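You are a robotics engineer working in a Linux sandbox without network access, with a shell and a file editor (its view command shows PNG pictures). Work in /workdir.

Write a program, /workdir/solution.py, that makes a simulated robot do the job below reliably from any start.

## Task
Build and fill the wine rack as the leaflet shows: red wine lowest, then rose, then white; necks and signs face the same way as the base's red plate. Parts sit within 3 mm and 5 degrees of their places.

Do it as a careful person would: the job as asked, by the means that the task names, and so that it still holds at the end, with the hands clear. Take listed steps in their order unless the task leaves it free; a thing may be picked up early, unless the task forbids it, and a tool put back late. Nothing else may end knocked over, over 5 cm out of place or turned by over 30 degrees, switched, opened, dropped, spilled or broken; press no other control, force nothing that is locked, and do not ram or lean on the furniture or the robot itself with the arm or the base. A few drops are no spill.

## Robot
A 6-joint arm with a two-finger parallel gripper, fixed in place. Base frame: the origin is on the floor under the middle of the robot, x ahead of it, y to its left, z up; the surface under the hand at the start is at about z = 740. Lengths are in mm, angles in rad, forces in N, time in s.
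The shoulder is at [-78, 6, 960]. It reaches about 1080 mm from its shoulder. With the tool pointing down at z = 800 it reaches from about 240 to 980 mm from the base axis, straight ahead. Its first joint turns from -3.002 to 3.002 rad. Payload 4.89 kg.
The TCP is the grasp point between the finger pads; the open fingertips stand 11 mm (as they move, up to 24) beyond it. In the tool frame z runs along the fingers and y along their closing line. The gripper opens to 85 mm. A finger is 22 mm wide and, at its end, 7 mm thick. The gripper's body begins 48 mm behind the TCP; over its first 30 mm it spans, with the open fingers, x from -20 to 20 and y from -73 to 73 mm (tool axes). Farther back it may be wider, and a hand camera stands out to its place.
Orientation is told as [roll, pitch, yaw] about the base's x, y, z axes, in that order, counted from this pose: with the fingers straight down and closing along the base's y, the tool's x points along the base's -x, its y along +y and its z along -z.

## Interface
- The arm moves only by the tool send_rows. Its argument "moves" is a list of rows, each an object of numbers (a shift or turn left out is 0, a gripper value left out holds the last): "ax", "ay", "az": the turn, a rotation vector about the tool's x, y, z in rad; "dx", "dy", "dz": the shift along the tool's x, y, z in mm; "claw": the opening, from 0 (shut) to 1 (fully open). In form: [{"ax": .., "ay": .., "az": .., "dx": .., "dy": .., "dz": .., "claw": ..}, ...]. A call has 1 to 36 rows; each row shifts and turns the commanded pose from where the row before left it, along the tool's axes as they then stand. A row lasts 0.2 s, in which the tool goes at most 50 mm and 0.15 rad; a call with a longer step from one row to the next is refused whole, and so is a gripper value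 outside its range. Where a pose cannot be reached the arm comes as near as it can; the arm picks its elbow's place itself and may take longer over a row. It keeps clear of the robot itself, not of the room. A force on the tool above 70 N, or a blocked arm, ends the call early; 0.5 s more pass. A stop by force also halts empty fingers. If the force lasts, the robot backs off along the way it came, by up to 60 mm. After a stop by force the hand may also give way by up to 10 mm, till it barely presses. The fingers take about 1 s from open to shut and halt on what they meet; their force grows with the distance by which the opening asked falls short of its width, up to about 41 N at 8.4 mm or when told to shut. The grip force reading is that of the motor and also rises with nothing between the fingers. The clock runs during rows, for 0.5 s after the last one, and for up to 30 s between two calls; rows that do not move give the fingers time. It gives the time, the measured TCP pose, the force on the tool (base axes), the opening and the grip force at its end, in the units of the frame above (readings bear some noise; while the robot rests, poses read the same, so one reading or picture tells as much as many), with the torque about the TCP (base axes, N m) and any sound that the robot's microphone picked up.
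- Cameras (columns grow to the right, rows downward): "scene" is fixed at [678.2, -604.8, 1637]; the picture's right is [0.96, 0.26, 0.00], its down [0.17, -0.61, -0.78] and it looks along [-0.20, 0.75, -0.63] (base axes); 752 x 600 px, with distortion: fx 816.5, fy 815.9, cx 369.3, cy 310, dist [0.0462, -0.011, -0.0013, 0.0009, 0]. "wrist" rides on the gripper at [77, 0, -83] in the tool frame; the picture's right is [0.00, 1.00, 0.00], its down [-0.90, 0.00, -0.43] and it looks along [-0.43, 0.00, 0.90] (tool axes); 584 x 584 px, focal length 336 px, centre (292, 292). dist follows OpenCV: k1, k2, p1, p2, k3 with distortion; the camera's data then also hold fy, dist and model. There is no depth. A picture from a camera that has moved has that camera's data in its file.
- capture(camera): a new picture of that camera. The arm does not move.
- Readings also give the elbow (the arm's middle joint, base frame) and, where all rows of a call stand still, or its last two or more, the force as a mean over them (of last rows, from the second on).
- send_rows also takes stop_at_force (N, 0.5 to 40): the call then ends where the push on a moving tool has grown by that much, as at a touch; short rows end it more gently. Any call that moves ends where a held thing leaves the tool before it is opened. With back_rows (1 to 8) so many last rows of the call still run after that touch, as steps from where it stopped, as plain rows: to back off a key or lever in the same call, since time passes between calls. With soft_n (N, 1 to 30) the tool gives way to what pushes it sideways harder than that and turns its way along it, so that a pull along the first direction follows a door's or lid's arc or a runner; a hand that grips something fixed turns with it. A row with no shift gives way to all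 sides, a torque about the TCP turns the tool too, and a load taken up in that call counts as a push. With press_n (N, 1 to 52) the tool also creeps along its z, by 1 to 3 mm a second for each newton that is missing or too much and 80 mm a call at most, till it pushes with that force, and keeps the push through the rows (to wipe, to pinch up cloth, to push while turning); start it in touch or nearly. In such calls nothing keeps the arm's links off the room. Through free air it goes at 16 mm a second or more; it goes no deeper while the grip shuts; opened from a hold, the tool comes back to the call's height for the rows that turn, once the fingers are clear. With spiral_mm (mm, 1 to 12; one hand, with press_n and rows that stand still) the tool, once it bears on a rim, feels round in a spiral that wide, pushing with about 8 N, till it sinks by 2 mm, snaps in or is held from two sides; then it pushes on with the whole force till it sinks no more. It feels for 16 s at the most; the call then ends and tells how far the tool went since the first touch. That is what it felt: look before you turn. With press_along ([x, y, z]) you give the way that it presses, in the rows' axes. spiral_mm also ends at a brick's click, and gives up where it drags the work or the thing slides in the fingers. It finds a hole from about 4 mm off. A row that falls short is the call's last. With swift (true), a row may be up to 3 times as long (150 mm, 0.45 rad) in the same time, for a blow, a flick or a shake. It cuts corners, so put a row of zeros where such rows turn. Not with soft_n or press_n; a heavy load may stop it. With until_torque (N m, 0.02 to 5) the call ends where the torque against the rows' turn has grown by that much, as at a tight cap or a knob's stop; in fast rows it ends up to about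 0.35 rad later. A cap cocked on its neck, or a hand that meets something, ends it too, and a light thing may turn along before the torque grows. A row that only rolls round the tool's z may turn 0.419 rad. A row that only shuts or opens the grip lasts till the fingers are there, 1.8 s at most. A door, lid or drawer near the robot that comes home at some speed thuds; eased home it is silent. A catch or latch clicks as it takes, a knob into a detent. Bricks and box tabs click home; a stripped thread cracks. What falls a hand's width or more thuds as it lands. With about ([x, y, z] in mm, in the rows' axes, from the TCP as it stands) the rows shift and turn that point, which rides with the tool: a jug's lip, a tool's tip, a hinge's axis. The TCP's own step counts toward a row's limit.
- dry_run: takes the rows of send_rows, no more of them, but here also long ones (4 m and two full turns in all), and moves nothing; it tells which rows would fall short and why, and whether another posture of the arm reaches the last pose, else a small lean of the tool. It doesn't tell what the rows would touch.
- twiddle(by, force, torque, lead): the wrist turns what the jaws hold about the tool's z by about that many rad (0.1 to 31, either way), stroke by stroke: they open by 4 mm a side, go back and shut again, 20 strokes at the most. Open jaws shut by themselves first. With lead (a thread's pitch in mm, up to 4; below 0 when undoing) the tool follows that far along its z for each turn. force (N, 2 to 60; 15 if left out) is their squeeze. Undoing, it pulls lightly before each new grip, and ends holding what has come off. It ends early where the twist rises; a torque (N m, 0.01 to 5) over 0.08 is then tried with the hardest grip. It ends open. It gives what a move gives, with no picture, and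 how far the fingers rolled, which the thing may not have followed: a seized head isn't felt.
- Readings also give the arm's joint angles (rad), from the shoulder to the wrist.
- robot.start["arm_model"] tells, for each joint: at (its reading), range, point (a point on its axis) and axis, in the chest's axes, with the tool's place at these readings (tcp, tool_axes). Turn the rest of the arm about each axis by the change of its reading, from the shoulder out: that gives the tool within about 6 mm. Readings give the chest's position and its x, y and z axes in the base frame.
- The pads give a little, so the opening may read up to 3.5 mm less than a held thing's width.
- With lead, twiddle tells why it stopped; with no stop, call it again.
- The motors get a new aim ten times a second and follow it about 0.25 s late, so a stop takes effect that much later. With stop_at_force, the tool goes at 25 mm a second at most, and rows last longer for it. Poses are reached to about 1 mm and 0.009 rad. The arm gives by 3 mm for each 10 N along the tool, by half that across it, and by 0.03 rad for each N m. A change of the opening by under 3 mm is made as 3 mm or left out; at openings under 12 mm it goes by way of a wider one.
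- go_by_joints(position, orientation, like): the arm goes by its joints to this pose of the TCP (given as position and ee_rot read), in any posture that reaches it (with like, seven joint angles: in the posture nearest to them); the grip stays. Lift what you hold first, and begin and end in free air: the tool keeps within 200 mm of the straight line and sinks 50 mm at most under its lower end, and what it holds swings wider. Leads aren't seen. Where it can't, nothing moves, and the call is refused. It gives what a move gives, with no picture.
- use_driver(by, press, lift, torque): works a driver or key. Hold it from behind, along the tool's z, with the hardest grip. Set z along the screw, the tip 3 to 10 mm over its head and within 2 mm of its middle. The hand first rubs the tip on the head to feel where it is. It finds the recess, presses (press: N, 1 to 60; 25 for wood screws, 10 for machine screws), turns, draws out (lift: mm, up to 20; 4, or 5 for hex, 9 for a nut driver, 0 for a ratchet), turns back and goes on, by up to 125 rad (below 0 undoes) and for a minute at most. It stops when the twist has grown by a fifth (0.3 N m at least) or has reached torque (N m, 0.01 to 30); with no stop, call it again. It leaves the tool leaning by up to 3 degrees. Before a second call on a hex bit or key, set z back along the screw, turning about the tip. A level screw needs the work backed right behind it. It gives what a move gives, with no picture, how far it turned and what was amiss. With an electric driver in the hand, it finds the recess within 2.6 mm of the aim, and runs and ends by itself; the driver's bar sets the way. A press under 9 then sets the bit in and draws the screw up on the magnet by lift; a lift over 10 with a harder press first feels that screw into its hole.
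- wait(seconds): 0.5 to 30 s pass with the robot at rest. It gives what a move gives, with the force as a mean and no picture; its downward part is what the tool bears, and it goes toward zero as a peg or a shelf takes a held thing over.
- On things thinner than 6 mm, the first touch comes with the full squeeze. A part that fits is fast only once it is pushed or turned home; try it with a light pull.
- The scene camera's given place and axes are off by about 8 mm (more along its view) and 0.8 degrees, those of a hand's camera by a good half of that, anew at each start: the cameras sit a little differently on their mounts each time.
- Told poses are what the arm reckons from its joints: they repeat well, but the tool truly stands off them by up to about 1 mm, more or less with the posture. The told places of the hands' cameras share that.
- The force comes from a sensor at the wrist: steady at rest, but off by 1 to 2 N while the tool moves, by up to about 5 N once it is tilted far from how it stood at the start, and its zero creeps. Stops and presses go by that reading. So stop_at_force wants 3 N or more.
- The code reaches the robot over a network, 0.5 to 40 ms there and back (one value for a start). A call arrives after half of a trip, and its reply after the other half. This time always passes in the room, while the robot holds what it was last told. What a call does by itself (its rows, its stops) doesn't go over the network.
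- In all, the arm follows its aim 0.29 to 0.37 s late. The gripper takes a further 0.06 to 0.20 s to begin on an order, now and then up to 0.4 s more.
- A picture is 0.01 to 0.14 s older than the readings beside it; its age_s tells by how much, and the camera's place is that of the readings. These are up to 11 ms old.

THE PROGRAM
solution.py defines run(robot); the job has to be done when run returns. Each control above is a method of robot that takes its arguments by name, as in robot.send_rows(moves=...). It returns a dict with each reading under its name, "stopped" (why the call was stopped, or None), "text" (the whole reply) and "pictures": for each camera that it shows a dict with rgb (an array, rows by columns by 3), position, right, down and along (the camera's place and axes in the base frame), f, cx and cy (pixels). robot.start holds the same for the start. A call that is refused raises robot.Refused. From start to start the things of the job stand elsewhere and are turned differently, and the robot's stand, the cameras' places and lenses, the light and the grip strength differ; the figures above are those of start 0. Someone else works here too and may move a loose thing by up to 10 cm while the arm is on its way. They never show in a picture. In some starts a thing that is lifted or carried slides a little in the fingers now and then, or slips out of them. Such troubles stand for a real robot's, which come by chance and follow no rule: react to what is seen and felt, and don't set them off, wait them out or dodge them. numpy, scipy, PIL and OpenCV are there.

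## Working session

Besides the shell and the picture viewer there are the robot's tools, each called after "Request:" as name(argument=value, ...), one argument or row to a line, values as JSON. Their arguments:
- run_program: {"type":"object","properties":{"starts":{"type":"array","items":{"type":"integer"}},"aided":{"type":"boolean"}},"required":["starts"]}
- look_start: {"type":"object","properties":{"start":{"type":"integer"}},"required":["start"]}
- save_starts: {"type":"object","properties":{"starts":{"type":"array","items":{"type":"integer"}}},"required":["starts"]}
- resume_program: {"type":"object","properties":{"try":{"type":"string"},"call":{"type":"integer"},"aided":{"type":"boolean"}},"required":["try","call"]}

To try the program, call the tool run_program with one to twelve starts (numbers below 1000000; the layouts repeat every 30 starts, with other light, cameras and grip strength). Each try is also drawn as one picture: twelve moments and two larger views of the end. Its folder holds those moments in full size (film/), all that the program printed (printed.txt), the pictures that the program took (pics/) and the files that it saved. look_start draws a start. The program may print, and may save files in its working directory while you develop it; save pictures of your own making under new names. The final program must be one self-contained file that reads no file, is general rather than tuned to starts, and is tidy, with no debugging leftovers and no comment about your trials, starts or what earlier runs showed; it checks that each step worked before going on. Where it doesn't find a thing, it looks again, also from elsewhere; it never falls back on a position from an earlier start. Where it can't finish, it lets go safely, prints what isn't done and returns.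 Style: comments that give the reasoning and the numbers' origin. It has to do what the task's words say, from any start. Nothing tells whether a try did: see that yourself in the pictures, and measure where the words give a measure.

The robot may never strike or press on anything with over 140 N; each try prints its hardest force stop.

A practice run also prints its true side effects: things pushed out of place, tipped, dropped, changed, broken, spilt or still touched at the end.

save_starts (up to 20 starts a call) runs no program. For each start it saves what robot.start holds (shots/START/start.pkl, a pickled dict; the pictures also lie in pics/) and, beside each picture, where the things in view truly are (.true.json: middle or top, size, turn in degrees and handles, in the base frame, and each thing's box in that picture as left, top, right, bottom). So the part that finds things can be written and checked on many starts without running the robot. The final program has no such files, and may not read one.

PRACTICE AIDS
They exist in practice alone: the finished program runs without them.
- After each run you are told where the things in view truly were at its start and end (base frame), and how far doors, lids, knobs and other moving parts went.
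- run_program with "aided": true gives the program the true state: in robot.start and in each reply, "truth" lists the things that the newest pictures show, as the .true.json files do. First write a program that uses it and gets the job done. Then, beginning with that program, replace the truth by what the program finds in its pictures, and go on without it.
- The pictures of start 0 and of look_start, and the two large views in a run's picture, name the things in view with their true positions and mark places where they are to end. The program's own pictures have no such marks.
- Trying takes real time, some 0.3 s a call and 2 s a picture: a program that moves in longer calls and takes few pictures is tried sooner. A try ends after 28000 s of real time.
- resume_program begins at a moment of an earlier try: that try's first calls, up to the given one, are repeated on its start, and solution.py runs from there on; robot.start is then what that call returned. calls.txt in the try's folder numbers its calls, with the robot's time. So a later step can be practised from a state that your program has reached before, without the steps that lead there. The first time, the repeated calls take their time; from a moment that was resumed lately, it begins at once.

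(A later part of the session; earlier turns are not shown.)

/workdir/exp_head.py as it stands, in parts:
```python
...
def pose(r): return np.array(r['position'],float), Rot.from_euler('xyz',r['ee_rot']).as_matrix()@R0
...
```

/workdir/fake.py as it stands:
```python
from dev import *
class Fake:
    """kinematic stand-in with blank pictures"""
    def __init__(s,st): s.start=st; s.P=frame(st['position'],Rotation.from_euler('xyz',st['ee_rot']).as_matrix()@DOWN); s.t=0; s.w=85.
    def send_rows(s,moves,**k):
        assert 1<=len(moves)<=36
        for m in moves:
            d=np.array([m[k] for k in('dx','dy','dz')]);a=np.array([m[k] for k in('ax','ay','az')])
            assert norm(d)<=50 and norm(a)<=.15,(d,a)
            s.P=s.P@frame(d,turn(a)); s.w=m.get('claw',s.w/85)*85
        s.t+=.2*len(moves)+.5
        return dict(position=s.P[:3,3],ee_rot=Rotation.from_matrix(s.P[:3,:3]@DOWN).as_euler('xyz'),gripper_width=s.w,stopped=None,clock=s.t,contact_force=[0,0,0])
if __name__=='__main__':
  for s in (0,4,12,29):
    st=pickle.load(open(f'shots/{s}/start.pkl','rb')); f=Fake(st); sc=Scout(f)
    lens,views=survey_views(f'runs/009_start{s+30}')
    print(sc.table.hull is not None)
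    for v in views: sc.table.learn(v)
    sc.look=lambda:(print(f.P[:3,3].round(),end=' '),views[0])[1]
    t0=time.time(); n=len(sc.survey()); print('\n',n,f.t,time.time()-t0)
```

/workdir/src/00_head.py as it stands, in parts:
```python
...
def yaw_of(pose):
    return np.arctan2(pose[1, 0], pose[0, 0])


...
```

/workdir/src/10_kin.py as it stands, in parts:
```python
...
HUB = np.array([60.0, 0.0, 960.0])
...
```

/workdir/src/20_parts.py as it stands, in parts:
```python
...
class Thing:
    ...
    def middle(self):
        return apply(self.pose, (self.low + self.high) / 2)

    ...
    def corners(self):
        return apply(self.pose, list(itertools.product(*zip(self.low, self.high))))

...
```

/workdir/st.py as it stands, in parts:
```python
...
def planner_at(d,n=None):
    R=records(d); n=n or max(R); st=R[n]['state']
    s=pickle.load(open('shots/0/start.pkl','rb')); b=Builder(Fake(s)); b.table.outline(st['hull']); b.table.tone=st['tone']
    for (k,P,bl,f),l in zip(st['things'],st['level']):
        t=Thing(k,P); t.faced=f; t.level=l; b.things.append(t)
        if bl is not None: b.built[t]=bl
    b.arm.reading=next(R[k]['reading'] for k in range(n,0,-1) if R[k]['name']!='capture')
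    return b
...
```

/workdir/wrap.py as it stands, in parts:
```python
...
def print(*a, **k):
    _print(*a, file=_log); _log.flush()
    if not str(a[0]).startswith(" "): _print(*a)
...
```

```bash
cd /workdir && cat src/00_head.py src/70_space.py && cat st.py && cat runs/025_start215/printed.txt | tail -30
```

```text
"""Build the wine rack of the leaflet and fill it.

Each of the three levels takes an oak rail (back), a dark rail (front, over the
red plate), two bottles (necks to the front) and two side boards; the two signs
go on top. The notches leave 0.6 mm of play and have 2 mm chamfers, so every
part is measured with the hand camera by fitting its edges: on the table, in
the fingers, and once more in the rack. Lengths are in mm, angles in rad.
"""
import collections
import copy
import functools
import itertools

import cv2
import numpy as np
from scipy.optimize import least_squares
from scipy.spatial.transform import Rotation

# ---------------------------------------------------------------- geometry

EX, EY, EZ = np.eye(3)


def turn(vector):
    return cv2.Rodrigues(np.asarray(vector, float))[0]


def turn_of(matrix):
    return Rotation.from_matrix(matrix).as_rotvec()


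def turn_onto(a, b):
    """The least turn that takes one unit vector to another."""
    axis = np.cross(a, b) if a @ b > -0.9999 else EX
    return turn(unit(axis) * np.arccos(np.clip(a @ b, -1, 1)))


def frame(place=(0, 0, 0), axes=np.eye(3)):
    """A pose as a 4 x 4 matrix."""
    pose = np.eye(4)
    pose[:3, :3], pose[:3, 3] = axes, place
    return pose


def level_frame(x, y, z, yaw):
    return frame((x, y, z), turn(EZ * yaw))


def inverse(pose):
    return frame(-pose[:3, :3].T @ pose[:3, 3], pose[:3, :3].T)


def apply(pose, points):
    return np.asarray(points, float) @ pose[:3, :3].T + pose[:3, 3]


def shifted(pose, by):
    return frame(pose[:3, 3] + by, pose[:3, :3])


def blend(a, b, share):
    """The pose that lies this share of the way from a to b."""
    twist = turn_of(a[:3, :3].T @ b[:3, :3])
    return frame(a[:3, 3] + share * (b[:3, 3] - a[:3, 3]), a[:3, :3] @ turn(share * twist))


def gap(a, b):
    """Distance and angle between two poses."""
    return norm(b[:3, 3] - a[:3, 3]), norm(turn_of(a[:3, :3].T @ b[:3, :3]))


def yaw_of(pose):
    return np.arctan2(pose[1, 0], pose[0, 0])


def wrap(angle, period=2 * np.pi):
    return (angle + period / 2) % period - period / 2


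def norm(v):
    return np.sqrt(np.einsum("...i,...i", v, v))


def unit(v):
    return v / np.maximum(norm(v), 1e-9)[..., None]


# ---------------------------------------------------------------- keeping clear

CAMERA_BOXES = [((60, -20, -124), (98, 20, -82)), ((35, -12, -128), (62, 12, -100))]  # with its bracket
# Least distances to other things: they grow with the doubt about each shape.
PAD_GAP, HAND_GAP, ARM_GAP, TRAVEL_GAP = 1.5, 4.0, 10.0, 20.0


def box_points(low, high, pitch):
    axes = [np.linspace(a, b, int(np.ceil((b - a) / pitch)) + 1) for a, b in zip(low, high)]
    return np.array(list(itertools.product(*axes)))


@functools.lru_cache(maxsize=None)
def hand_points(opening):
    """Points of the hand, closer together than a part is thick, and the gap that each needs."""
    points = np.vstack([box_points(low, high, 15) for low, high in [*hand_boxes(opening), *CAMERA_BOXES]])
    return points, np.where(points[:, 2] > fingertip(opening) - 39, PAD_GAP, HAND_GAP)


@functools.lru_cache(maxsize=None)
def load_points(kind, pitch=16):
    """Points on a part, in its own axes."""
    thing = Thing(kind, np.eye(4))
    if not thing.is_bottle:
        return box_points(thing.low, thing.high, pitch)
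    z, angle = np.meshgrid(np.linspace(0, BOTTLE_LENGTH, 12), np.linspace(0, 2 * np.pi, 8, endpoint=False))
    radius = np.interp(z, *BOTTLE_SIDE.T)
    return np.dstack([radius * np.cos(angle), radius * np.sin(angle), z]).reshape(-1, 3)


def over(part, things):
    """Those of the things that keep a part from being lifted: it is raised past the deepest joint."""
    points = np.vstack([apply(part.pose, load_points(part.kind, 10)) + height * EZ for height in (25, 45)])
    return [t for t in things if t is not part and norm(t.middle - part.middle) < 350 and t.distance(points).min() < -2]


CIRCLE = np.array([(np.cos(angle), np.sin(angle)) for angle in np.radians(np.arange(0, 360, 36))])
LONG_LINKS = 27  # the first balls, up to the forearm's end: the hand itself can run into these


def arm_balls(q):
    """The tool's pose, and balls (centre, radius) that cover the links.

    The sizes are from side views. The two long links take more room than they show: they touch things
    like cylinders round their joints' housings, of 86 and 58 mm radius, which end 60 mm beyond the joint.
    """
    tool, elbow, end, first, second = arm_points(q)
    aside, ahead, axis = unit(first - end), unit(second - first), tool[:3, 2]
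    links = [(HUB + 138 * aside, elbow + 138 * aside, 88, 12), (elbow - 20 * aside, elbow + 160 * aside, 64, 4),
             (elbow + 7 * aside, end + 7 * aside, 59, 12), (end - 25 * aside, first, 45, 6),
             (first - 25 * ahead, second, 45, 5), (second - 25 * axis, tool[:3, 3] - 112 * axis, 41, 7)]
    balls = [np.c_[np.linspace(a, b, count), np.full(count, radius)] for a, b, radius, count in links]
    for a, b, radius, _ in (links[0], links[2]):  # the cylinders' far rims
        along = unit(b - a)
        rim = b + 38 * along + (radius - 20) * CIRCLE @ np.array([aside, np.cross(along, aside)])
        balls.append(np.c_[rim, np.full(len(rim), 24)])
    return tool, np.vstack(balls)


def straight(pose, by, pitch=22.0):
    """Joint angles along a straight shift, or None where it is out of reach."""
    path = []
    for share in np.linspace(0, 1, int(norm(by) / pitch) + 2):
        q = joints_for(shifted(pose, share * by))
        if q is None or (path and np.abs(q - path[-1]).max() > 0.5):
            return None
        path.append(q)
    return path


class Sweep:
    """The room that hand, arm and load take along a path of joint angles.

    `load` is a held thing with its pose in the tool frame. Distances are told
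    beyond the gaps above, and only up to FAR.
    """
    FAR = 25.0

    def __init__(self, path, opening, load=None):
        tools, self.balls = map(np.array, zip(*map(arm_balls, path)))
        local, gaps = hand_points(round(opening))
        if load is not None:
            held = apply(load[1], load_points(load[0].kind))
            local, gaps = np.vstack([local, held]), np.r_[gaps, np.zeros(len(held))]
        self.hand = local @ tools[:, :3, :3].transpose(0, 2, 1) + tools[:, None, :3, 3]
        self.points = np.concatenate([self.hand, self.balls[..., :3]], 1).reshape(-1, 3)
        self.gaps = np.tile(np.r_[gaps, self.balls[0, :, 3] + ARM_GAP], len(path))
        self.lowest = self.points[:, 2] - self.gaps
        # By dry_run, the farther the arm turns to the left, the less its body lets it lean back.
        self.behind = min(UPPER_ARM * (q[1] + 0.5 - 0.26 * q[0]) for q in path)

    def to_robot(self):
        """Distance to the robot's body and the arm's own long links."""
        links = self.balls[:, None, :LONG_LINKS]
        return min(self.behind, (norm(self.hand[:, ::13, None] - links[..., :3]) - links[..., 3]).min() - ARM_GAP)

    def to_walls(self, table):
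        inward, offsets = table.fence
        return min(self.FAR, ((self.points[:, :2] @ inward.T - offsets).min(1) - self.gaps).min() + table.leeway)

    def to(self, thing):
        middle, size = thing.middle, (thing.high - thing.low) / 2
        near = self.lowest < middle[2] + np.abs(thing.pose[2, :3]) @ size + self.FAR
        points, gaps = self.points[near], self.gaps[near]
        near = norm(points - middle) - gaps < norm(size) + self.FAR
        return min(self.FAR, (thing.distance(points[near]) - gaps[near]).min()) if near.any() else self.FAR


class Space:
    """Ways for the arm past what stands on the table."""

    def __init__(self, table, things):
        self.table, self.things = table, things

    def room(self, path, opening, load=None, floor=0.0):
        """The least distance to anything; the hand and its load also keep `floor` above the table.

        The robot's own place is not in doubt, so it needs no further gap for travel.
        """
        sweep = Sweep(path, opening, load)
        lowest = min(sweep.lowest.min(), sweep.hand[..., 2].min() - floor) - self.table.z
        robot = sweep.to_robot()
        return min([lowest, sweep.to_walls(self.table), robot + TRAVEL_GAP * (robot > 0)]
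                   + [sweep.to(thing) for thing in self.things])

    def exits(self, pose, opening, load, floor):
        """Ways from a pose into free air: straight up, or slanting where reach or room runs out."""
        here = joints_for(pose)
        if here is None:
            return []
        allowed = min(0.0, self.room([here], opening, load)) - 1
        inward = -unit((pose[:3, 3] - HUB) * [1, 1, 0])
        ways, path = [], [here]
        for _ in range(10):
            if self.room(path[-1:], opening, load, floor) >= TRAVEL_GAP:
                ways.append(path)
            for step in (40 * EZ, 35 * EZ + 25 * inward, 25 * EZ + 45 * inward, 30 * EZ - 30 * inward):
                more = straight(pose, step)
                if more and self.room(more, opening, load) >= allowed:
                    pose, path = shifted(pose, step), path + more[1:]
                    break
            else:
                break
        return ways

    def route(self, start, goal, opening, load=None, floors=(0.0,)):
        """Legs of poses from start to goal: up, across by the joints, and down. None if there is no way."""
        for floor in floors:
            pairs = itertools.product(self.exits(start, opening, load, floor), self.exits(goal, opening, load, floor))
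            for up, down in sorted(pairs, key=lambda pair: len(pair[0]) ** 2 + len(pair[1]) ** 2):
                # These joint steps move no point of the hand by much over 30 mm.
                count = int(np.abs((down[-1] - up[-1]) / [0.04, 0.04, 0.06, 0.1, 0.1, 0.15]).max()) + 2
                across = list(np.linspace(up[-1], down[-1], count))
                if all(self.room(across[k::3], opening, load, floor) >= TRAVEL_GAP - 1 for k in range(min(3, count))):
                    return [[arm_points(q)[0] for q in leg[1:]] for leg in (up, across, down[::-1]) if len(leg) > 1]
        return None


from fake import *
import t10
def planner_at(d,n=None):
    R=records(d); n=n or max(R); st=R[n]['state']
    s=pickle.load(open('shots/0/start.pkl','rb')); b=Builder(Fake(s)); b.table.outline(st['hull']); b.table.tone=st['tone']
    for (k,P,bl,f),l in zip(st['things'],st['level']):
        t=Thing(k,P); t.faced=f; t.level=l; b.things.append(t)
        if bl is not None: b.built[t]=bl
    b.arm.reading=next(R[k]['reading'] for k in range(n,0,-1) if R[k]['name']!='capture')
    return b
if __name__=='__main__':
    b=planner_at(sys.argv[1],int(sys.argv[2]) if len(sys.argv)>2 else None)
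    t0=time.time(); m=b.choose(b.steps_left()); print(time.time()-t0,m.cost,m.part and m.part.kind,m.grasp,m.goal)
    if m.cost<np.inf: print(m.part.pose)
    print(t10.sim(b))
Setback: the arm was stopped: stopped in row 5: the held thing left the tool; the commanded pose is now the measured one.
The oak rail has slipped out.
Stopped, as no oak rail can be brought to its place. Not done: oak rail, dark rail, rose wine, rose wine, side board, side board, oak rail, dark rail, white wine, white wine, side board, side board, black sign, red sign.
real s 481 cpu 87
```

```bash
cd /workdir && cat src/20_parts.py src/80_look.py
```

```text
# ---------------------------------------------------------------- the parts

# Sizes were measured in rectified side views. A part's origin is the middle of
# its underside; x runs along it, y through its thickness and z up.
THICK = 16.0
NOTCH_HALF, NOTCH_DEEP, CHAMFER = 8.6, 6.0, 2.0
BOARD_X, RAIL_Y, CRADLE_X = 92.0, 55.0, 40.0  # where boards, rails and bottles lie in the rack
BOTTLE_R, CAP_R, BOTTLE_LENGTH, CAP_FROM = 26.0, 14.0, 188.0, 146.4
BOTTLE_SIDE = np.array([(0, 22), (1.2, 24.6), (5, BOTTLE_R), (105, BOTTLE_R), (114, 24.8), (120, 22.3), (131, 14.6),
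                        (137, 13.6), (CAP_FROM - 0.1, 13), (CAP_FROM, 13.7), (153, CAP_R), (186.5, CAP_R),
                        (187.5, 12.4)])  # height and radius
WINE_RIM = (9.4, 24.0)  # where the wine seems to end: a stronger edge than the foot, and easily taken for it


def notch(x, mouth, floor):
    """Outline of a chamfered notch, from left to right."""
    lead = mouth + np.sign(floor - mouth) * CHAMFER
    half = [(NOTCH_HALF + CHAMFER, mouth), (NOTCH_HALF + 1e-3, lead), (NOTCH_HALF, floor)]
    return [(x - d, z) for d, z in half] + [(x + d, z) for d, z in half[::-1]]


def cradle(radius, floor, mouth):
    """Outline of a round cradle, from left to right."""
    angles = np.linspace(-1, 1, 7) * np.arccos(1 - (mouth - floor) / radius)
    return list(zip(CRADLE_X + radius * np.sin(angles), floor + radius * (1 - np.cos(angles))))


def mirrored(half):
    return np.array([(-x, z) for x, z in half[::-1]] + half, float)


class Prism:
    """A slab cut to an upper and a lower outline (each given for x > 0)."""

    def __init__(self, upper, lower, thick=THICK, pose=np.eye(4)):
        self.upper, self.lower, self.pose = mirrored(upper), mirrored(lower), pose
        self.low = np.array([self.lower[0, 0], -thick / 2, self.lower[:, 1].min()])
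        self.high = np.array([self.lower[-1, 0], thick / 2, self.upper[:, 1].max()])
        ring = np.vstack([self.lower, self.upper[::-1]])
        ring = np.c_[ring[:, 0], np.zeros(len(ring)), ring[:, 1]]
        after = np.roll(ring, -1, 0)
        outward = unit(np.cross(EY, after - ring))
        edges = []  # each as two ends and the normals of its two faces
        for a, b, face, before in zip(ring, after, outward, np.roll(outward, 1, 0)):
            side = EY * thick / 2
            edges += [(a + side, b + side, face, EY), (a - side, b - side, face, -EY)]
            if face @ before < 0.8:  # a flatter crease does not show
                edges.append((a - side, a + side, face, before))
        self.edges = np.array(edges) @ pose[:3, :3].T
        self.edges[:, :2] += pose[:3, 3]

    def hides(self, eye, points, grown):
        """Which of the points lie behind this slab (all in the part's axes)."""
        into = inverse(self.pose)
        eye, way = apply(into, eye), apply(into, points) - apply(into, eye)
        way[np.abs(way) < 1e-9] = 1e-9
        cuts = np.array([(self.low - grown - eye) / way, (self.high + grown - eye) / way])
        enter, leave = np.maximum(cuts.min(0).max(1), 0), np.minimum(cuts.max(0).min(1), 1)
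        hidden = enter < leave
        steps = enter[hidden, None] + (leave - enter)[hidden, None] * np.linspace(0, 1, 16)
        x = eye[0] + steps * way[hidden, :1]
        z = eye[2] + steps * way[hidden, 2:]
        under = np.minimum(np.interp(x - grown, *self.upper.T), np.interp(x + grown, *self.upper.T))
        over = np.maximum(np.interp(x - grown, *self.lower.T), np.interp(x + grown, *self.lower.T))
        hidden[hidden] = ((z < under + grown) & (z > over - grown)).any(1)
        return hidden


def bar(half, height, notch_x, top):
    return [Prism(top + [(half, height)], notch(notch_x, 0, NOTCH_DEEP) + [(half, 0)])]


PLATE = 18.0  # the base's plate, without its two cleats
LEAN = np.radians(30.8)
PRISMS = {
    "oak rail": bar(118, 36, BOARD_X, cradle(27.0, 22, 36) + notch(BOARD_X, 36, 30)),
    "dark rail": bar(118, 44, BOARD_X, cradle(14.6, 34, 44) + notch(BOARD_X, 44, 30)),
    "side board": bar(81, 66, RAIL_Y, notch(RAIL_Y, 66, 60)),
    "red sign": bar(118, 34, BOARD_X, []),
    "black sign": bar(118, 72, BOARD_X, []),
    "base": [Prism([(125, PLATE)], [(125, 0)], 180)] + [
        Prism(notch(RAIL_Y, 36, 30) + [(81, 36)], [(81, PLATE)], pose=level_frame(x, 0, 0, np.pi / 2))
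        for x in (-BOARD_X, BOARD_X)],
    # The leaflet's face leans back from its lower edge, which is 6 mm over the table; it faces its -y.
    "leaflet": [Prism([(212, 300)], [(212, 0)], 0.1, frame(6 * EZ, turn(-EX * LEAN)))],
}
WINES = ("red wine", "rose wine", "white wine")


class Thing:
    """A part of the job, with the pose in which it was last seen."""

    def __init__(self, kind, pose):
        self.kind, self.pose = kind, pose
        self.is_bottle = kind in WINES
        self.faced = True  # whether the model's front is known to be the thing's
        self.level = True  # whether it rests squarely on the table, on whichever side
        self.moves = 0  # how often it was picked up
        self.misfits = 0  # how often it was found to sit badly in the rack
        if self.is_bottle:
            self.low = np.array([-BOTTLE_R, -BOTTLE_R, 0])
            self.high = np.array([BOTTLE_R, BOTTLE_R, BOTTLE_LENGTH])
        elif kind == "leaflet":  # with the foot behind it
            self.low, self.high = np.array([-212.0, 0, 0]), np.array([212.0, 210, 265])
        else:
            self.low, self.high = PRISMS[kind][0].low, PRISMS[kind][0].high.copy()
            self.high[2] = PRISMS[kind][-1].high[2]

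    @property
    def middle(self):
        return apply(self.pose, (self.low + self.high) / 2)

    @property
    def upright(self):
        return self.pose[2, 2] > 0.7

    def corners(self):
        return apply(self.pose, list(itertools.product(*zip(self.low, self.high))))

    def resting(self, up):
        """Its pose over the origin of a table, with this direction of its own pointing up."""
        axes = turn_onto(up, EZ)
        height = BOTTLE_R if self.is_bottle and abs(up[2]) < 0.5 else np.abs(up) @ (self.high - self.low) / 2
        return frame(height * EZ - axes @ (self.low + self.high) / 2, axes)

    def distance(self, points):
        """How far the points are outside of it (notches and cradles count as filled); below zero inside."""
        p = apply(inverse(self.pose), points)
        if self.is_bottle:
            beyond = [np.stack([norm(p[..., :2]) - np.interp(p[..., 2], *BOTTLE_SIDE.T),
                                np.abs(p[..., 2] - BOTTLE_LENGTH / 2) - BOTTLE_LENGTH / 2], -1)]
        elif self.kind == "leaflet":
            beyond = [np.maximum(self.low - p, p - self.high)]
            beyond[0][..., 1] = np.maximum(p[..., 1] - self.high[1], p @ [0, -np.cos(LEAN), np.sin(LEAN)] - 3)
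        else:
            local = [(prism, apply(inverse(prism.pose), p)) for prism in PRISMS[self.kind]]
            beyond = [np.maximum(prism.low - q, q - prism.high) for prism, q in local]
        return np.min([norm(np.maximum(out, 0)) + np.minimum(out.max(-1), 0) for out in beyond], 0)

    def hides(self, eye, points, grown):
        """Which points the thing, grown by so much, hides from the eye."""
        way = unit(points - eye)
        along = way @ (self.middle - eye)
        near = norm(self.middle - eye - way * along[:, None]) < norm(self.high - self.low) / 2 + 5
        hidden = np.zeros(len(points), bool)
        if not near.any():
            return hidden
        if self.is_bottle:
            reach = np.minimum(along[near, None] + np.linspace(-100, 100, 41), norm(points[near] - eye)[:, None])
            hidden[near] = (self.distance(eye + way[near, None] * reach[..., None]) < grown).any(1)
        else:
            into = inverse(self.pose)
            for prism in PRISMS[self.kind]:
                hidden[near] |= prism.hides(apply(into, eye), apply(into, points[near]), grown)
        return hidden

    def outline(self, eye, pitch):
        """Points on the edges that face the eye, `pitch` rad apart, and their directions."""
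        eye = apply(inverse(self.pose), eye)
        if self.is_bottle:
            ends = bottle_edges(eye, clear=self.kind != "red wine")
        else:
            edges = np.vstack([prism.edges for prism in PRISMS[self.kind]])
            facing = np.einsum("ijk,ik->ij", edges[:, 2:], eye - edges[:, 0]) > 0
            ends = edges[facing.any(1), :2]
        span = ends[:, 1] - ends[:, 0]
        length = np.cumsum(norm(unit(ends[:, 1] - eye) - unit(ends[:, 0] - eye)) / pitch)
        count = np.diff(np.round(length), prepend=0).astype(int)
        edge = np.repeat(np.arange(len(ends)), count)
        share = (np.arange(len(edge)) - (np.cumsum(count) - count)[edge] + 0.5) / count[edge]
        points = ends[edge, 0] + span[edge] * share[:, None]
        return apply(self.pose, points), unit(span[edge]) @ self.pose[:3, :3].T


def bottle_edges(eye, clear):
    """The bottle's contour, the cap's lower rim and, in clear glass, the wine's, as short lines in its axes.

    Each cone of the profile turns away from the eye at some angle round the
    axis; the contour runs along it there, and along the rims from cone to cone.
    """
    toward, far = np.arctan2(eye[1], eye[0]), max(np.hypot(eye[0], eye[1]), 1e-3)
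    z, radius = BOTTLE_SIDE.T
    cosine = (radius[:-1] + np.diff(radius) / np.diff(z) * (eye[2] - z[:-1])) / far
    angle = np.arccos(np.clip(np.r_[eye[2] - z[0], cosine * 1e-6, z[-1] - eye[2]] * 1e6, -1, 1))
    lines = [((k, angle[k + 1]), (k + 1, angle[k + 1])) for k in np.flatnonzero(np.abs(cosine) < 1)]
    for k in range(len(z)):
        if z[k] == CAP_FROM or not 125 < z[k] < 150:  # the neck is hollow, so its rims make no contour
            first, last = (0, np.pi) if z[k] == CAP_FROM else angle[k:k + 2]
            arc = np.linspace(first, last, int(abs(last - first) / 0.3) + 2)
            lines += [((k, a), (k, b)) for a, b in zip(arc, arc[1:])]
    lines = np.array(lines)
    index, angle = np.tile(lines[..., 0].astype(int), (2, 1)), toward + np.vstack([lines[..., 1], -lines[..., 1]])
    z, radius = z[index], radius[index]
    if clear and abs(eye[2] - WINE_RIM[0]) < 1.3 * (far - BOTTLE_R):  # seen more steeply, the glass displaces it
        arc = toward + np.linspace(-0.9, 0.9, 7)
        angle = np.vstack([angle, np.c_[arc[:-1], arc[1:]]])
        z, radius = [np.vstack([rows, np.full((6, 2), value)]) for rows, value in zip((z, radius), WINE_RIM)]
    return np.dstack([radius * np.cos(angle), radius * np.sin(angle), z])


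# ---------------------------------------------------------------- looking round

TABLE_Z = 740.0  # as the task gives it
UNSEEN = 290.0  # before the survey, the hand keeps above the leaflet's height
# The survey's rings round the arm's first axis: radius, the hand's turn and its outward lean.
# The turns differ so that the camera's mount can be fitted; the lean shows the far side.
RINGS = [(440, 1.4, 0.0), (590, -0.9, 0.0), (790, 2.5, 0.0), (720, 0.0, 0.25)]
SIGHT = unit(np.array([-0.17, 0, 1.0]))  # through the middle of the picture's free part, in tool axes
SPINS = np.radians(np.arange(0, 360, 30))
FACED = ("base", "red sign", "black sign")  # these have a front, which is their -y
HALF_TURN = frame(axes=turn(EZ * np.pi))


def camera_pose(eye, axes):
    return frame(eye - axes @ MOUNT[:3, 3], axes)


def effort(a, b):
    """Roughly how many rows it takes from one set of joint angles to another."""
    return norm((a - b) * [14, 14, 10, 7, 7, 7])


class Scout:
    """Keeps the model of the table true to what the camera sees."""

    def __init__(self, robot):
        self.arm, self.lens = Arm(robot), Lens()
        self.table = Table(TABLE_Z, self.arm.pose[:3, 3])
        self.things = []
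        self.space = Space(self.table, self.things)
        self.built = {}  # each part in the rack, with its place in the base's axes
        self.anchor = None  # the base's pose, as a mean over many pictures
        self.load = None  # the held part, with its pose in the tool frame
        self.random = np.random.default_rng(0)
        self.table.learn(View(robot.start["pictures"]["wrist"], self.arm.opening, self.lens))

    @property
    def base(self):
        return next((t for t in self.things if t.kind == "base"), None)

    @property
    def rack(self):
        return [self.base, *self.built] if self.base else []

    @property
    def everything(self):
        return self.things + ([self.load[0]] if self.load else [])

    def group(self, thing):
        """What moves as one with a thing."""
        return self.rack if thing is self.base else [thing]

    def missing(self):
        have = [t.kind for t in self.everything]
        return {kind: count - have.count(kind) for kind, count in STOCK.items() if count > have.count(kind)}

    def look(self):
        view = self.arm.look(self.lens)
        if self.load:
            self.load[0].pose = view.tool @ self.load[1]
        return view

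    def travel(self, goal, opening=None, floors=(BOTTLE_LENGTH, 0.0)):
        """Goes to a pose, if there is a way: over the bottles' height if it can, in case one was moved."""
        legs = self.space.route(self.arm.pose, goal, opening or self.arm.opening, self.load, floors)
        return bool(legs) and self.arm.follow(legs, opening, 0.8 if self.load else 1.0)

    def snapshot(self, pose, floors=(BOTTLE_LENGTH, 0.0)):
        """A picture of the table from a pose, in a list that is empty if there is no way there."""
        roomy = self.space.room([joints_for(pose)], self.arm.opening, self.load) >= TRAVEL_GAP
        if not (roomy and self.travel(pose, None, floors)):
            return []
        view = self.look()
        if self.load:
            view.mask(self.load[0].corners())
        return [view]

    def survey(self, phase):
        """Pictures of the whole table from 510 mm above it and 210 mm apart, the nearest first."""
        todo, views = [], []
        for radius, spin, lean in RINGS:
            for angle in np.arange(-2.8 + phase * 210 / radius, 2.8, 210 / radius):
                eye = np.array([HUB[0] + radius * np.cos(angle), radius * np.sin(angle), TABLE_Z + 510])
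                pose = camera_pose(eye, turn(EZ * (angle + spin)) @ turn(-EY * lean) @ DOWN)
                q = joints_for(pose)
                todo += [(eye, pose, q)] if q is not None and strain(q) < np.inf else []
        while True:
            here = self.arm.joints
            todo.sort(key=lambda item: effort(item[2], here))
            for k, (eye, pose, _) in enumerate(todo):
                new = self.snapshot(pose, (UNSEEN,)) if self.table.inside(eye) > (-40 if views else -250) else []
                if new:
                    views += new
                    self.table.learn(new[0])
                    del todo[k]
                    break
            else:
                return views

    def view_of(self, target, offset, near=None):
        """A picture of a point from about this offset; nearer to the arm's foot where reach runs out."""
        here = self.arm.joints if near is None else near
        for back in range(0, 400, 50):
            eye = target + offset - back * unit((target + offset - HUB) * [1, 1, 0])
            sight, options = unit(target - eye), []
            for spin in SPINS:
                axes = turn(EZ * spin) @ DOWN
                pose = camera_pose(eye, turn_onto(axes @ SIGHT, sight) @ axes)
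                q = joints_for(pose)
                if q is not None and strain(q) == 0:
                    options.append((effort(q, here), pose))
            for _, pose in sorted(options, key=lambda option: option[0])[:4]:
                views = self.snapshot(pose)
                if views:
                    return views
        return []

    def add(self, things, views):
        for thing in things:
            self.things.append(thing)
            thing.faced = thing.kind not in FACED or self.face(thing, views)

    def register(self, views, low, high, lens=None):
        """Forgets what the views show to be gone from between two corners of the table, and finds what is missing."""
        def shown(thing):
            within = np.all((thing.middle[:2] > low + 60) & (thing.middle[:2] < high - 60))
            return within and support(thing, views, self.things)[1] > 60

        if self.built and shown(self.base):
            if not self.locate(self.rack, views):
                snap(self.rack, views, self.things, {0: 20, 1: 20, 5: 0.1}, np.eye(3))
                self.locate(self.rack, views)
            self.audit(views)
        for thing in [t for t in self.things if t not in (self.rack if self.built else [])]:
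            if shown(thing) and not self.locate([thing], views, extra=0 if thing.kind == "leaflet" else SURE):
                self.things.remove(thing)
        if not self.things:  # at first all stands upright
            self.add(find(self.table, views, self.missing(), [], low, high, lens), views)
        while self.missing():
            thing = find_fallen(self.table, views, self.missing(), self.things, self.rack, self.random)
            found = [thing] if thing else find(self.table, views, self.missing(), self.things, low, high)
            if not found:
                break
            self.add(found, views)
            for thing in found: print("   found", thing.kind, thing.middle.round(), thing.pose[2, :3].round(2), thing.level)  #DEV

    def take_stock(self):
        """Surveys the table; once more, from other places, if something is missing."""
        for phase in (0.0, 0.5):
            views = self.survey(phase)
            fresh = self.lens.doubt > 3 and len(views) > 2
            if fresh:
                calibrate_by_features(self.lens, views)
                self.lens.doubt = 3.0
                for view in views:
                    view.mask_hand()
            if views and self.table.samples:
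                self.register(views, self.table.hull.min(0) - 60, self.table.hull.max(0) + 60,
                              self.lens if fresh else None)
            if not self.missing():
                return

    def search(self, place):
        """Looks round a place where something has changed, and then everywhere if need be."""
        centre, views = np.r_[place[:2], self.table.z + 30], []
        if above(self.rack, centre[None])[0]:  # both the rack's top and the table beside it have to show
            centre[2] = max(thing.middle[2] for thing in self.rack) / 2 + centre[2] / 2
        for angle in bearing(centre) + (self.random.random() + np.arange(5)) * 0.4 * np.pi:
            offset = np.array([130 * np.cos(angle), 130 * np.sin(angle), 410])
            views += self.view_of(centre, offset) or self.view_of(centre, offset + 120 * EZ)
        if views:
            self.register(views, centre[:2] - 300, centre[:2] + 300)
        if self.missing():
            self.take_stock()

    def locate(self, group, views, spread=None, extra=0.0):
        """Fits a rigid group anew; leaves it as it was, and says so, if it isn't there."""
        before = [t.pose for t in group]
        if spread is None:
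            spread = ON_TABLE if group[0].level else IN_PLACE
        if group[0].is_bottle and not group[0].upright:  # its long contour would hold it at any place along itself
            snap(group, views, self.everything, {2: 14}, before[0][:3, :3])
        refine([group], views, self.everything, spread, widths=(4, 2.5, 1.5, 1))
        share, count = self.support(group, views)
        print("   locate", group[0].kind, len(group), round(share, 2), count, np.round(gap(before[0], group[0].pose), 3))  #DEV
        if share > needed_support(group[0]) + extra:
            return True
        for thing, pose in zip(group, before):
            thing.pose = pose
        return False

    def support(self, group, views):
        shares, counts = np.array([support(t, views, self.everything) for t in group]).T
        return shares @ counts / max(counts.sum(), 1), counts.sum()

    def confirm(self, thing, views):
        """Fits a thing anew. The newest view must agree by itself, as it may have moved since the others."""
        group = self.group(thing)
        found = self.locate(group, views)
        share, count = self.support(group, views[-1:])
        if not found or (count > 40 and share < needed_support(thing) - 0.1):
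            raise Setback(f"the {thing.kind} is not where it was", thing.middle)

    def inspect(self, views):
        """Checks that nothing else in these views has been moved."""
        for thing in [t for t in self.things if t not in self.built and t.kind != "leaflet"]:
            share, count = self.support(self.group(thing), views)
            if count > 60 and share < needed_support(thing) - 0.12:
                self.confirm(thing, views)

    def steady(self, views):
        """Draws the rack halfway toward where its base has been seen so far.

        High up, the fit rests on the upper parts, whose small errors would add up from level to level.
        The base's own place repeats to 0.4 mm; the more of it shows, the more a picture counts for it.
        """
        fitted = self.base.pose
        if self.anchor is None or np.any(np.greater(gap(self.anchor, fitted), (2.5, 0.02))):  # it was moved
            self.anchor = fitted
        self.anchor = blend(self.anchor, fitted, min(support(self.base, views, self.things)[1] / 800, 0.5))
        print("   anchor", np.round(fitted[:3, :3].T @ (fitted - self.anchor)[:3, 3], 2), support(self.base, views, self.things)[1])  #DEV
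        for thing in self.rack:
            thing.pose = blend(fitted, self.anchor, 0.5) @ inverse(fitted) @ thing.pose

    def is_down(self, part, views):
        """Whether a bar is down in its notches: on a chamfer it would stand 4 mm high at one end at least."""
        expected = Thing(part.kind, part.pose)
        found = self.locate([part], views, IN_PLACE)
        rise, part.pose = np.abs((part.corners() - expected.corners())[:, 2]).max(), expected.pose
        print("   seat", rise.round(1))  #DEV
        return found and rise < 3.2

    def is_in_place(self, part, views, allowed):
        """Whether a part in the rack lies this near to its place.

        The model keeps the play that it has taken up, so that the next part is aimed by the base and not by it.
        """
        before, right = part.pose, Thing(part.kind, self.base.pose @ self.built[part])
        found = self.locate([part], views, SEATED)
        print("   sits", part.kind, found, np.round(self.base.pose[:3, :3].T @ (part.middle - right.middle), 2), round(gap(part.pose, before)[1], 3))  #DEV
        return found and norm(part.middle - right.middle) < allowed and gap(part.pose, before)[1] < 0.05

    def audit(self, views, newest=None):
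        """Measures the rack's topmost parts; one that sits badly counts as loose again.

        The task allows 3 mm, and the measurement is good to 0.6 mm. A new bottle, which nothing guides
        along itself, has to do better, as it can still shift. After each failure a little less is asked.
        """
        for part in reversed(list(self.built)):
            if over(part, list(self.built)) or support(part, views, self.everything)[1] < 40:
                continue
            allowed = min((1.4 if part is newest and part.is_bottle else 2.4) + 0.4 * part.misfits, 2.8)
            down = part is not newest or part.is_bottle or self.is_down(part, views)
            if not (down and self.is_in_place(part, views, allowed)):
                print(f"The {part.kind} does not sit well.")
                part.misfits += 1
                del self.built[part]

    def face(self, thing, views, last_resort=False):
        """Turns the model so that its front has the red plate or the lettering, if the views show which."""
        front, back = face_marks(self.table, thing, views, self.things)
        print("   marks", thing.kind, front, back)  #DEV
        if last_resort and (front is None) != (back is None):  # a blank face tells where the other is
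            front, back = (2 - back, back) if front is None else (front, 2 - front)
        if max(front or 0, back or 0) < 1:
            return False
        if (back or 0) > (front or 0):
            thing.pose = thing.pose @ HALF_TURN
        return True

    def ensure_faced(self, thing):
        """Looks at a thing's long sides, the nearer first, till its front is known."""
        views = []
        toward = thing.pose[:3, 1] * np.sign(thing.pose[:3, 1] @ (HUB - thing.middle))
        for out, up in ((170, 240), (-170, 240), (110, 260), (-110, 260), (200, 340), (-200, 340)):
            new = [] if thing.faced else self.view_of(
                thing.middle + np.sign(out) * thing.high[1] * toward, out * toward + up * EZ)
            if new:
                views += new
                self.confirm(thing, views)
                thing.faced = self.face(thing, views)
        thing.faced = thing.faced or self.face(thing, views, last_resort=True)
        if not thing.faced:
            raise Setback(f"the front of the {thing.kind} does not show", thing.middle)
```

```bash
cd /workdir && tail -30 runs/025_start215/log.txt; cat > k1.py <<'E'
from st import *
b=planner_at('runs/025_start215')
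for t in b.things:
    print(t.kind, t in b.built, t.level, t.middle.round(1), np.round(np.degrees(yaw_of(t.pose))), t.pose[2,:3].round(2), 'inside', round(min(map(b.table.inside,t.corners()))))
print(b.table.hull.round())
import cv2
im=np.full((900,900,3),255,np.uint8)
def P(p): return (int(450-p[1]*0.45+150),int(450-p[0]*0.45))
cv2.polylines(im,[np.array([P(p) for p in b.table.hull])],True,(0,0,0),1)
for t in b.things:
    h=cv2.convexHull(np.array([P(p) for p in t.corners()]))
    cv2.polylines(im,[h],True,(0,0,255) if 'oak' in t.kind else (128,64,0),1)
    cv2.putText(im,t.kind,P(t.middle),0,0.3,(0,0,0))
cv2.circle(im,P(HUB),5,(0,0,0))
cv2.imwrite('v/a.png',im)
E
timeout 100 python k1.py
```

```text
   locate red sign 1 0.9 392.0 [0.32  0.001]
   locate oak rail 1 0.84 642.0 [0.706 0.005]
   locate black sign 1 0.93 334.0 [0.495 0.   ]
   locate dark rail 1 0.92 742.0 [0.253 0.   ]
   locate dark rail 1 0.96 604.0 [0.207 0.001]
   hunt oak rail 5.9 0.73 [130. 545. 758.]
   hunt oak rail 5.9 0.87 [129. 544. 758.]
   hunt oak rail 5.7 0.86 [129. 544. 758.]
   hunt oak rail 5.3 0.87 [129. 544. 758.]
   hunt oak rail 4.0 0.37 [128. 545. 769.]
   hunt oak rail 3.8 0.4 [128. 543. 773.]
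   found oak rail [129. 544. 758.] [0. 0. 1.] True
 == 6 oak rail False t 346 cost 3.33 0 [0. 0. 1.]
  # 174
   locate oak rail 1 0.85 132.0 [0.277 0.   ]
  # 176
   locate oak rail 1 0.92 163.0 [0.132 0.   ]
   gripped None 0.0 17.1 [ 0.5 -0.4  0.1] [1.026 0.004]
  # 184
   locate oak rail 1 0.81 143.0 [4.512 0.005]
 == 6 red sign False t 396 cost 4.33 0 [-0. -0.  1.]
  # 186
   locate red sign 1 1.0 162.0 [0.124 0.001]
  # 188
   locate red sign 1 1.0 189.0 [0.513 0.   ]
   gripped None 0.0 16.4 [ 0.  -0.5  0.5] [0.592 0.007]
  # 196
   locate red sign 1 1.0 161.0 [4.621 0.01 ]
Stopped, as no oak rail can be brought to its place. Not done: oak rail, dark rail, rose wine, rose wine, side board, side board, oak rail, dark rail, white wine, white wine, side board, side board, black sign, red sign.
real s 481 cpu 87
rose wine False True [535.4 560.2 834. ] 0.0 [-0.  0.  1.] inside 323
leaflet False True [371.  919.1 872.5] -42.0 [0. 0. 1.] inside -19
side board False True [580.2 141.9 773. ] 46.0 [-0. -0.  1.] inside 52
rose wine False True [703.2 505.7 834. ] 0.0 [-0.  0.  1.] inside 243
side board False True [617.1  58.7 773. ] 43.0 [-0. -0.  1.] inside 19
side board False True [482.4 311.4 773. ] 45.0 [-0.  0.  1.] inside 103
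side board False True [598.1 101.1 773. ] 39.0 [-0. -0.  1.] inside 36
red sign False True [329.4 665.6 757. ] 136.0 [-0. -0.  1.] inside 316
white wine False True [606.5 322.8 834. ] 0.0 [0. 0. 1.] inside 243
base False True [374. 399. 758.] -126.0 [0. 0. 1.] inside 32
white wine False True [576.8 467.5 834. ] 0.0 [0. 0. 1.] inside 325
oak rail False True [123.1 521.4 758. ] 133.0 [ 0. -0.  1.] inside 68
black sign False True [276.5 779.5 776. ] -45.0 [0. 0. 1.] inside 201
dark rail False True [243.2 699.9 762. ] 133.0 [ 0. -0.  1.] inside 233
dark rail False True [133.  648.1 762. ] 146.0 [ 0. -0.  1.] inside 145
oak rail True False [418.1 367.  782. ] 54.0 [-0. -0.  1.] inside 60
dark rail True False [329.2 431.4 786. ] 54.0 [-0. -0.  1.] inside 43
red wine True False [405.2 426.6 812. ] 54.0 [-0.74 -0.67 -0.  ] inside 160
red wine True False [356.2 362.9 812. ] 54.0 [-0.41 -0.91 -0.  ] inside 82
side board True False [428.4 473.4 821. ] -36.0 [0. 0. 1.] inside 240
side board True False [318.7 325.2 821. ] 144.0 [-0.  0.  1.] inside 58
oak rail False True [177.2 491.8 758. ] 134.0 [0. 0. 1.] inside 85
[[1227.  354.]
 [1195.  402.]
 [1155.  446.]
 [1108.  497.]
 [ 824.  781.]
 [ 548. 1053.]
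 [ 212. 1138.]
 [ 200. 1138.]
 [ 188. 1139.]
 [  85. 1039.]
 [ -74.  880.]
 [-124.  829.]
 [-190.  761.]
 [-200.  749.]
 [-198.  743.]
 [-193.  732.]
 [ -77.  610.]
 [ 481.   52.]
 [ 698. -164.]
 [ 713. -168.]
 [ 724. -163.]
 [ 943.   52.]
 [ 977.   85.]
 [1046.  154.]
 [1197.  313.]
 [1218.  341.]]
```

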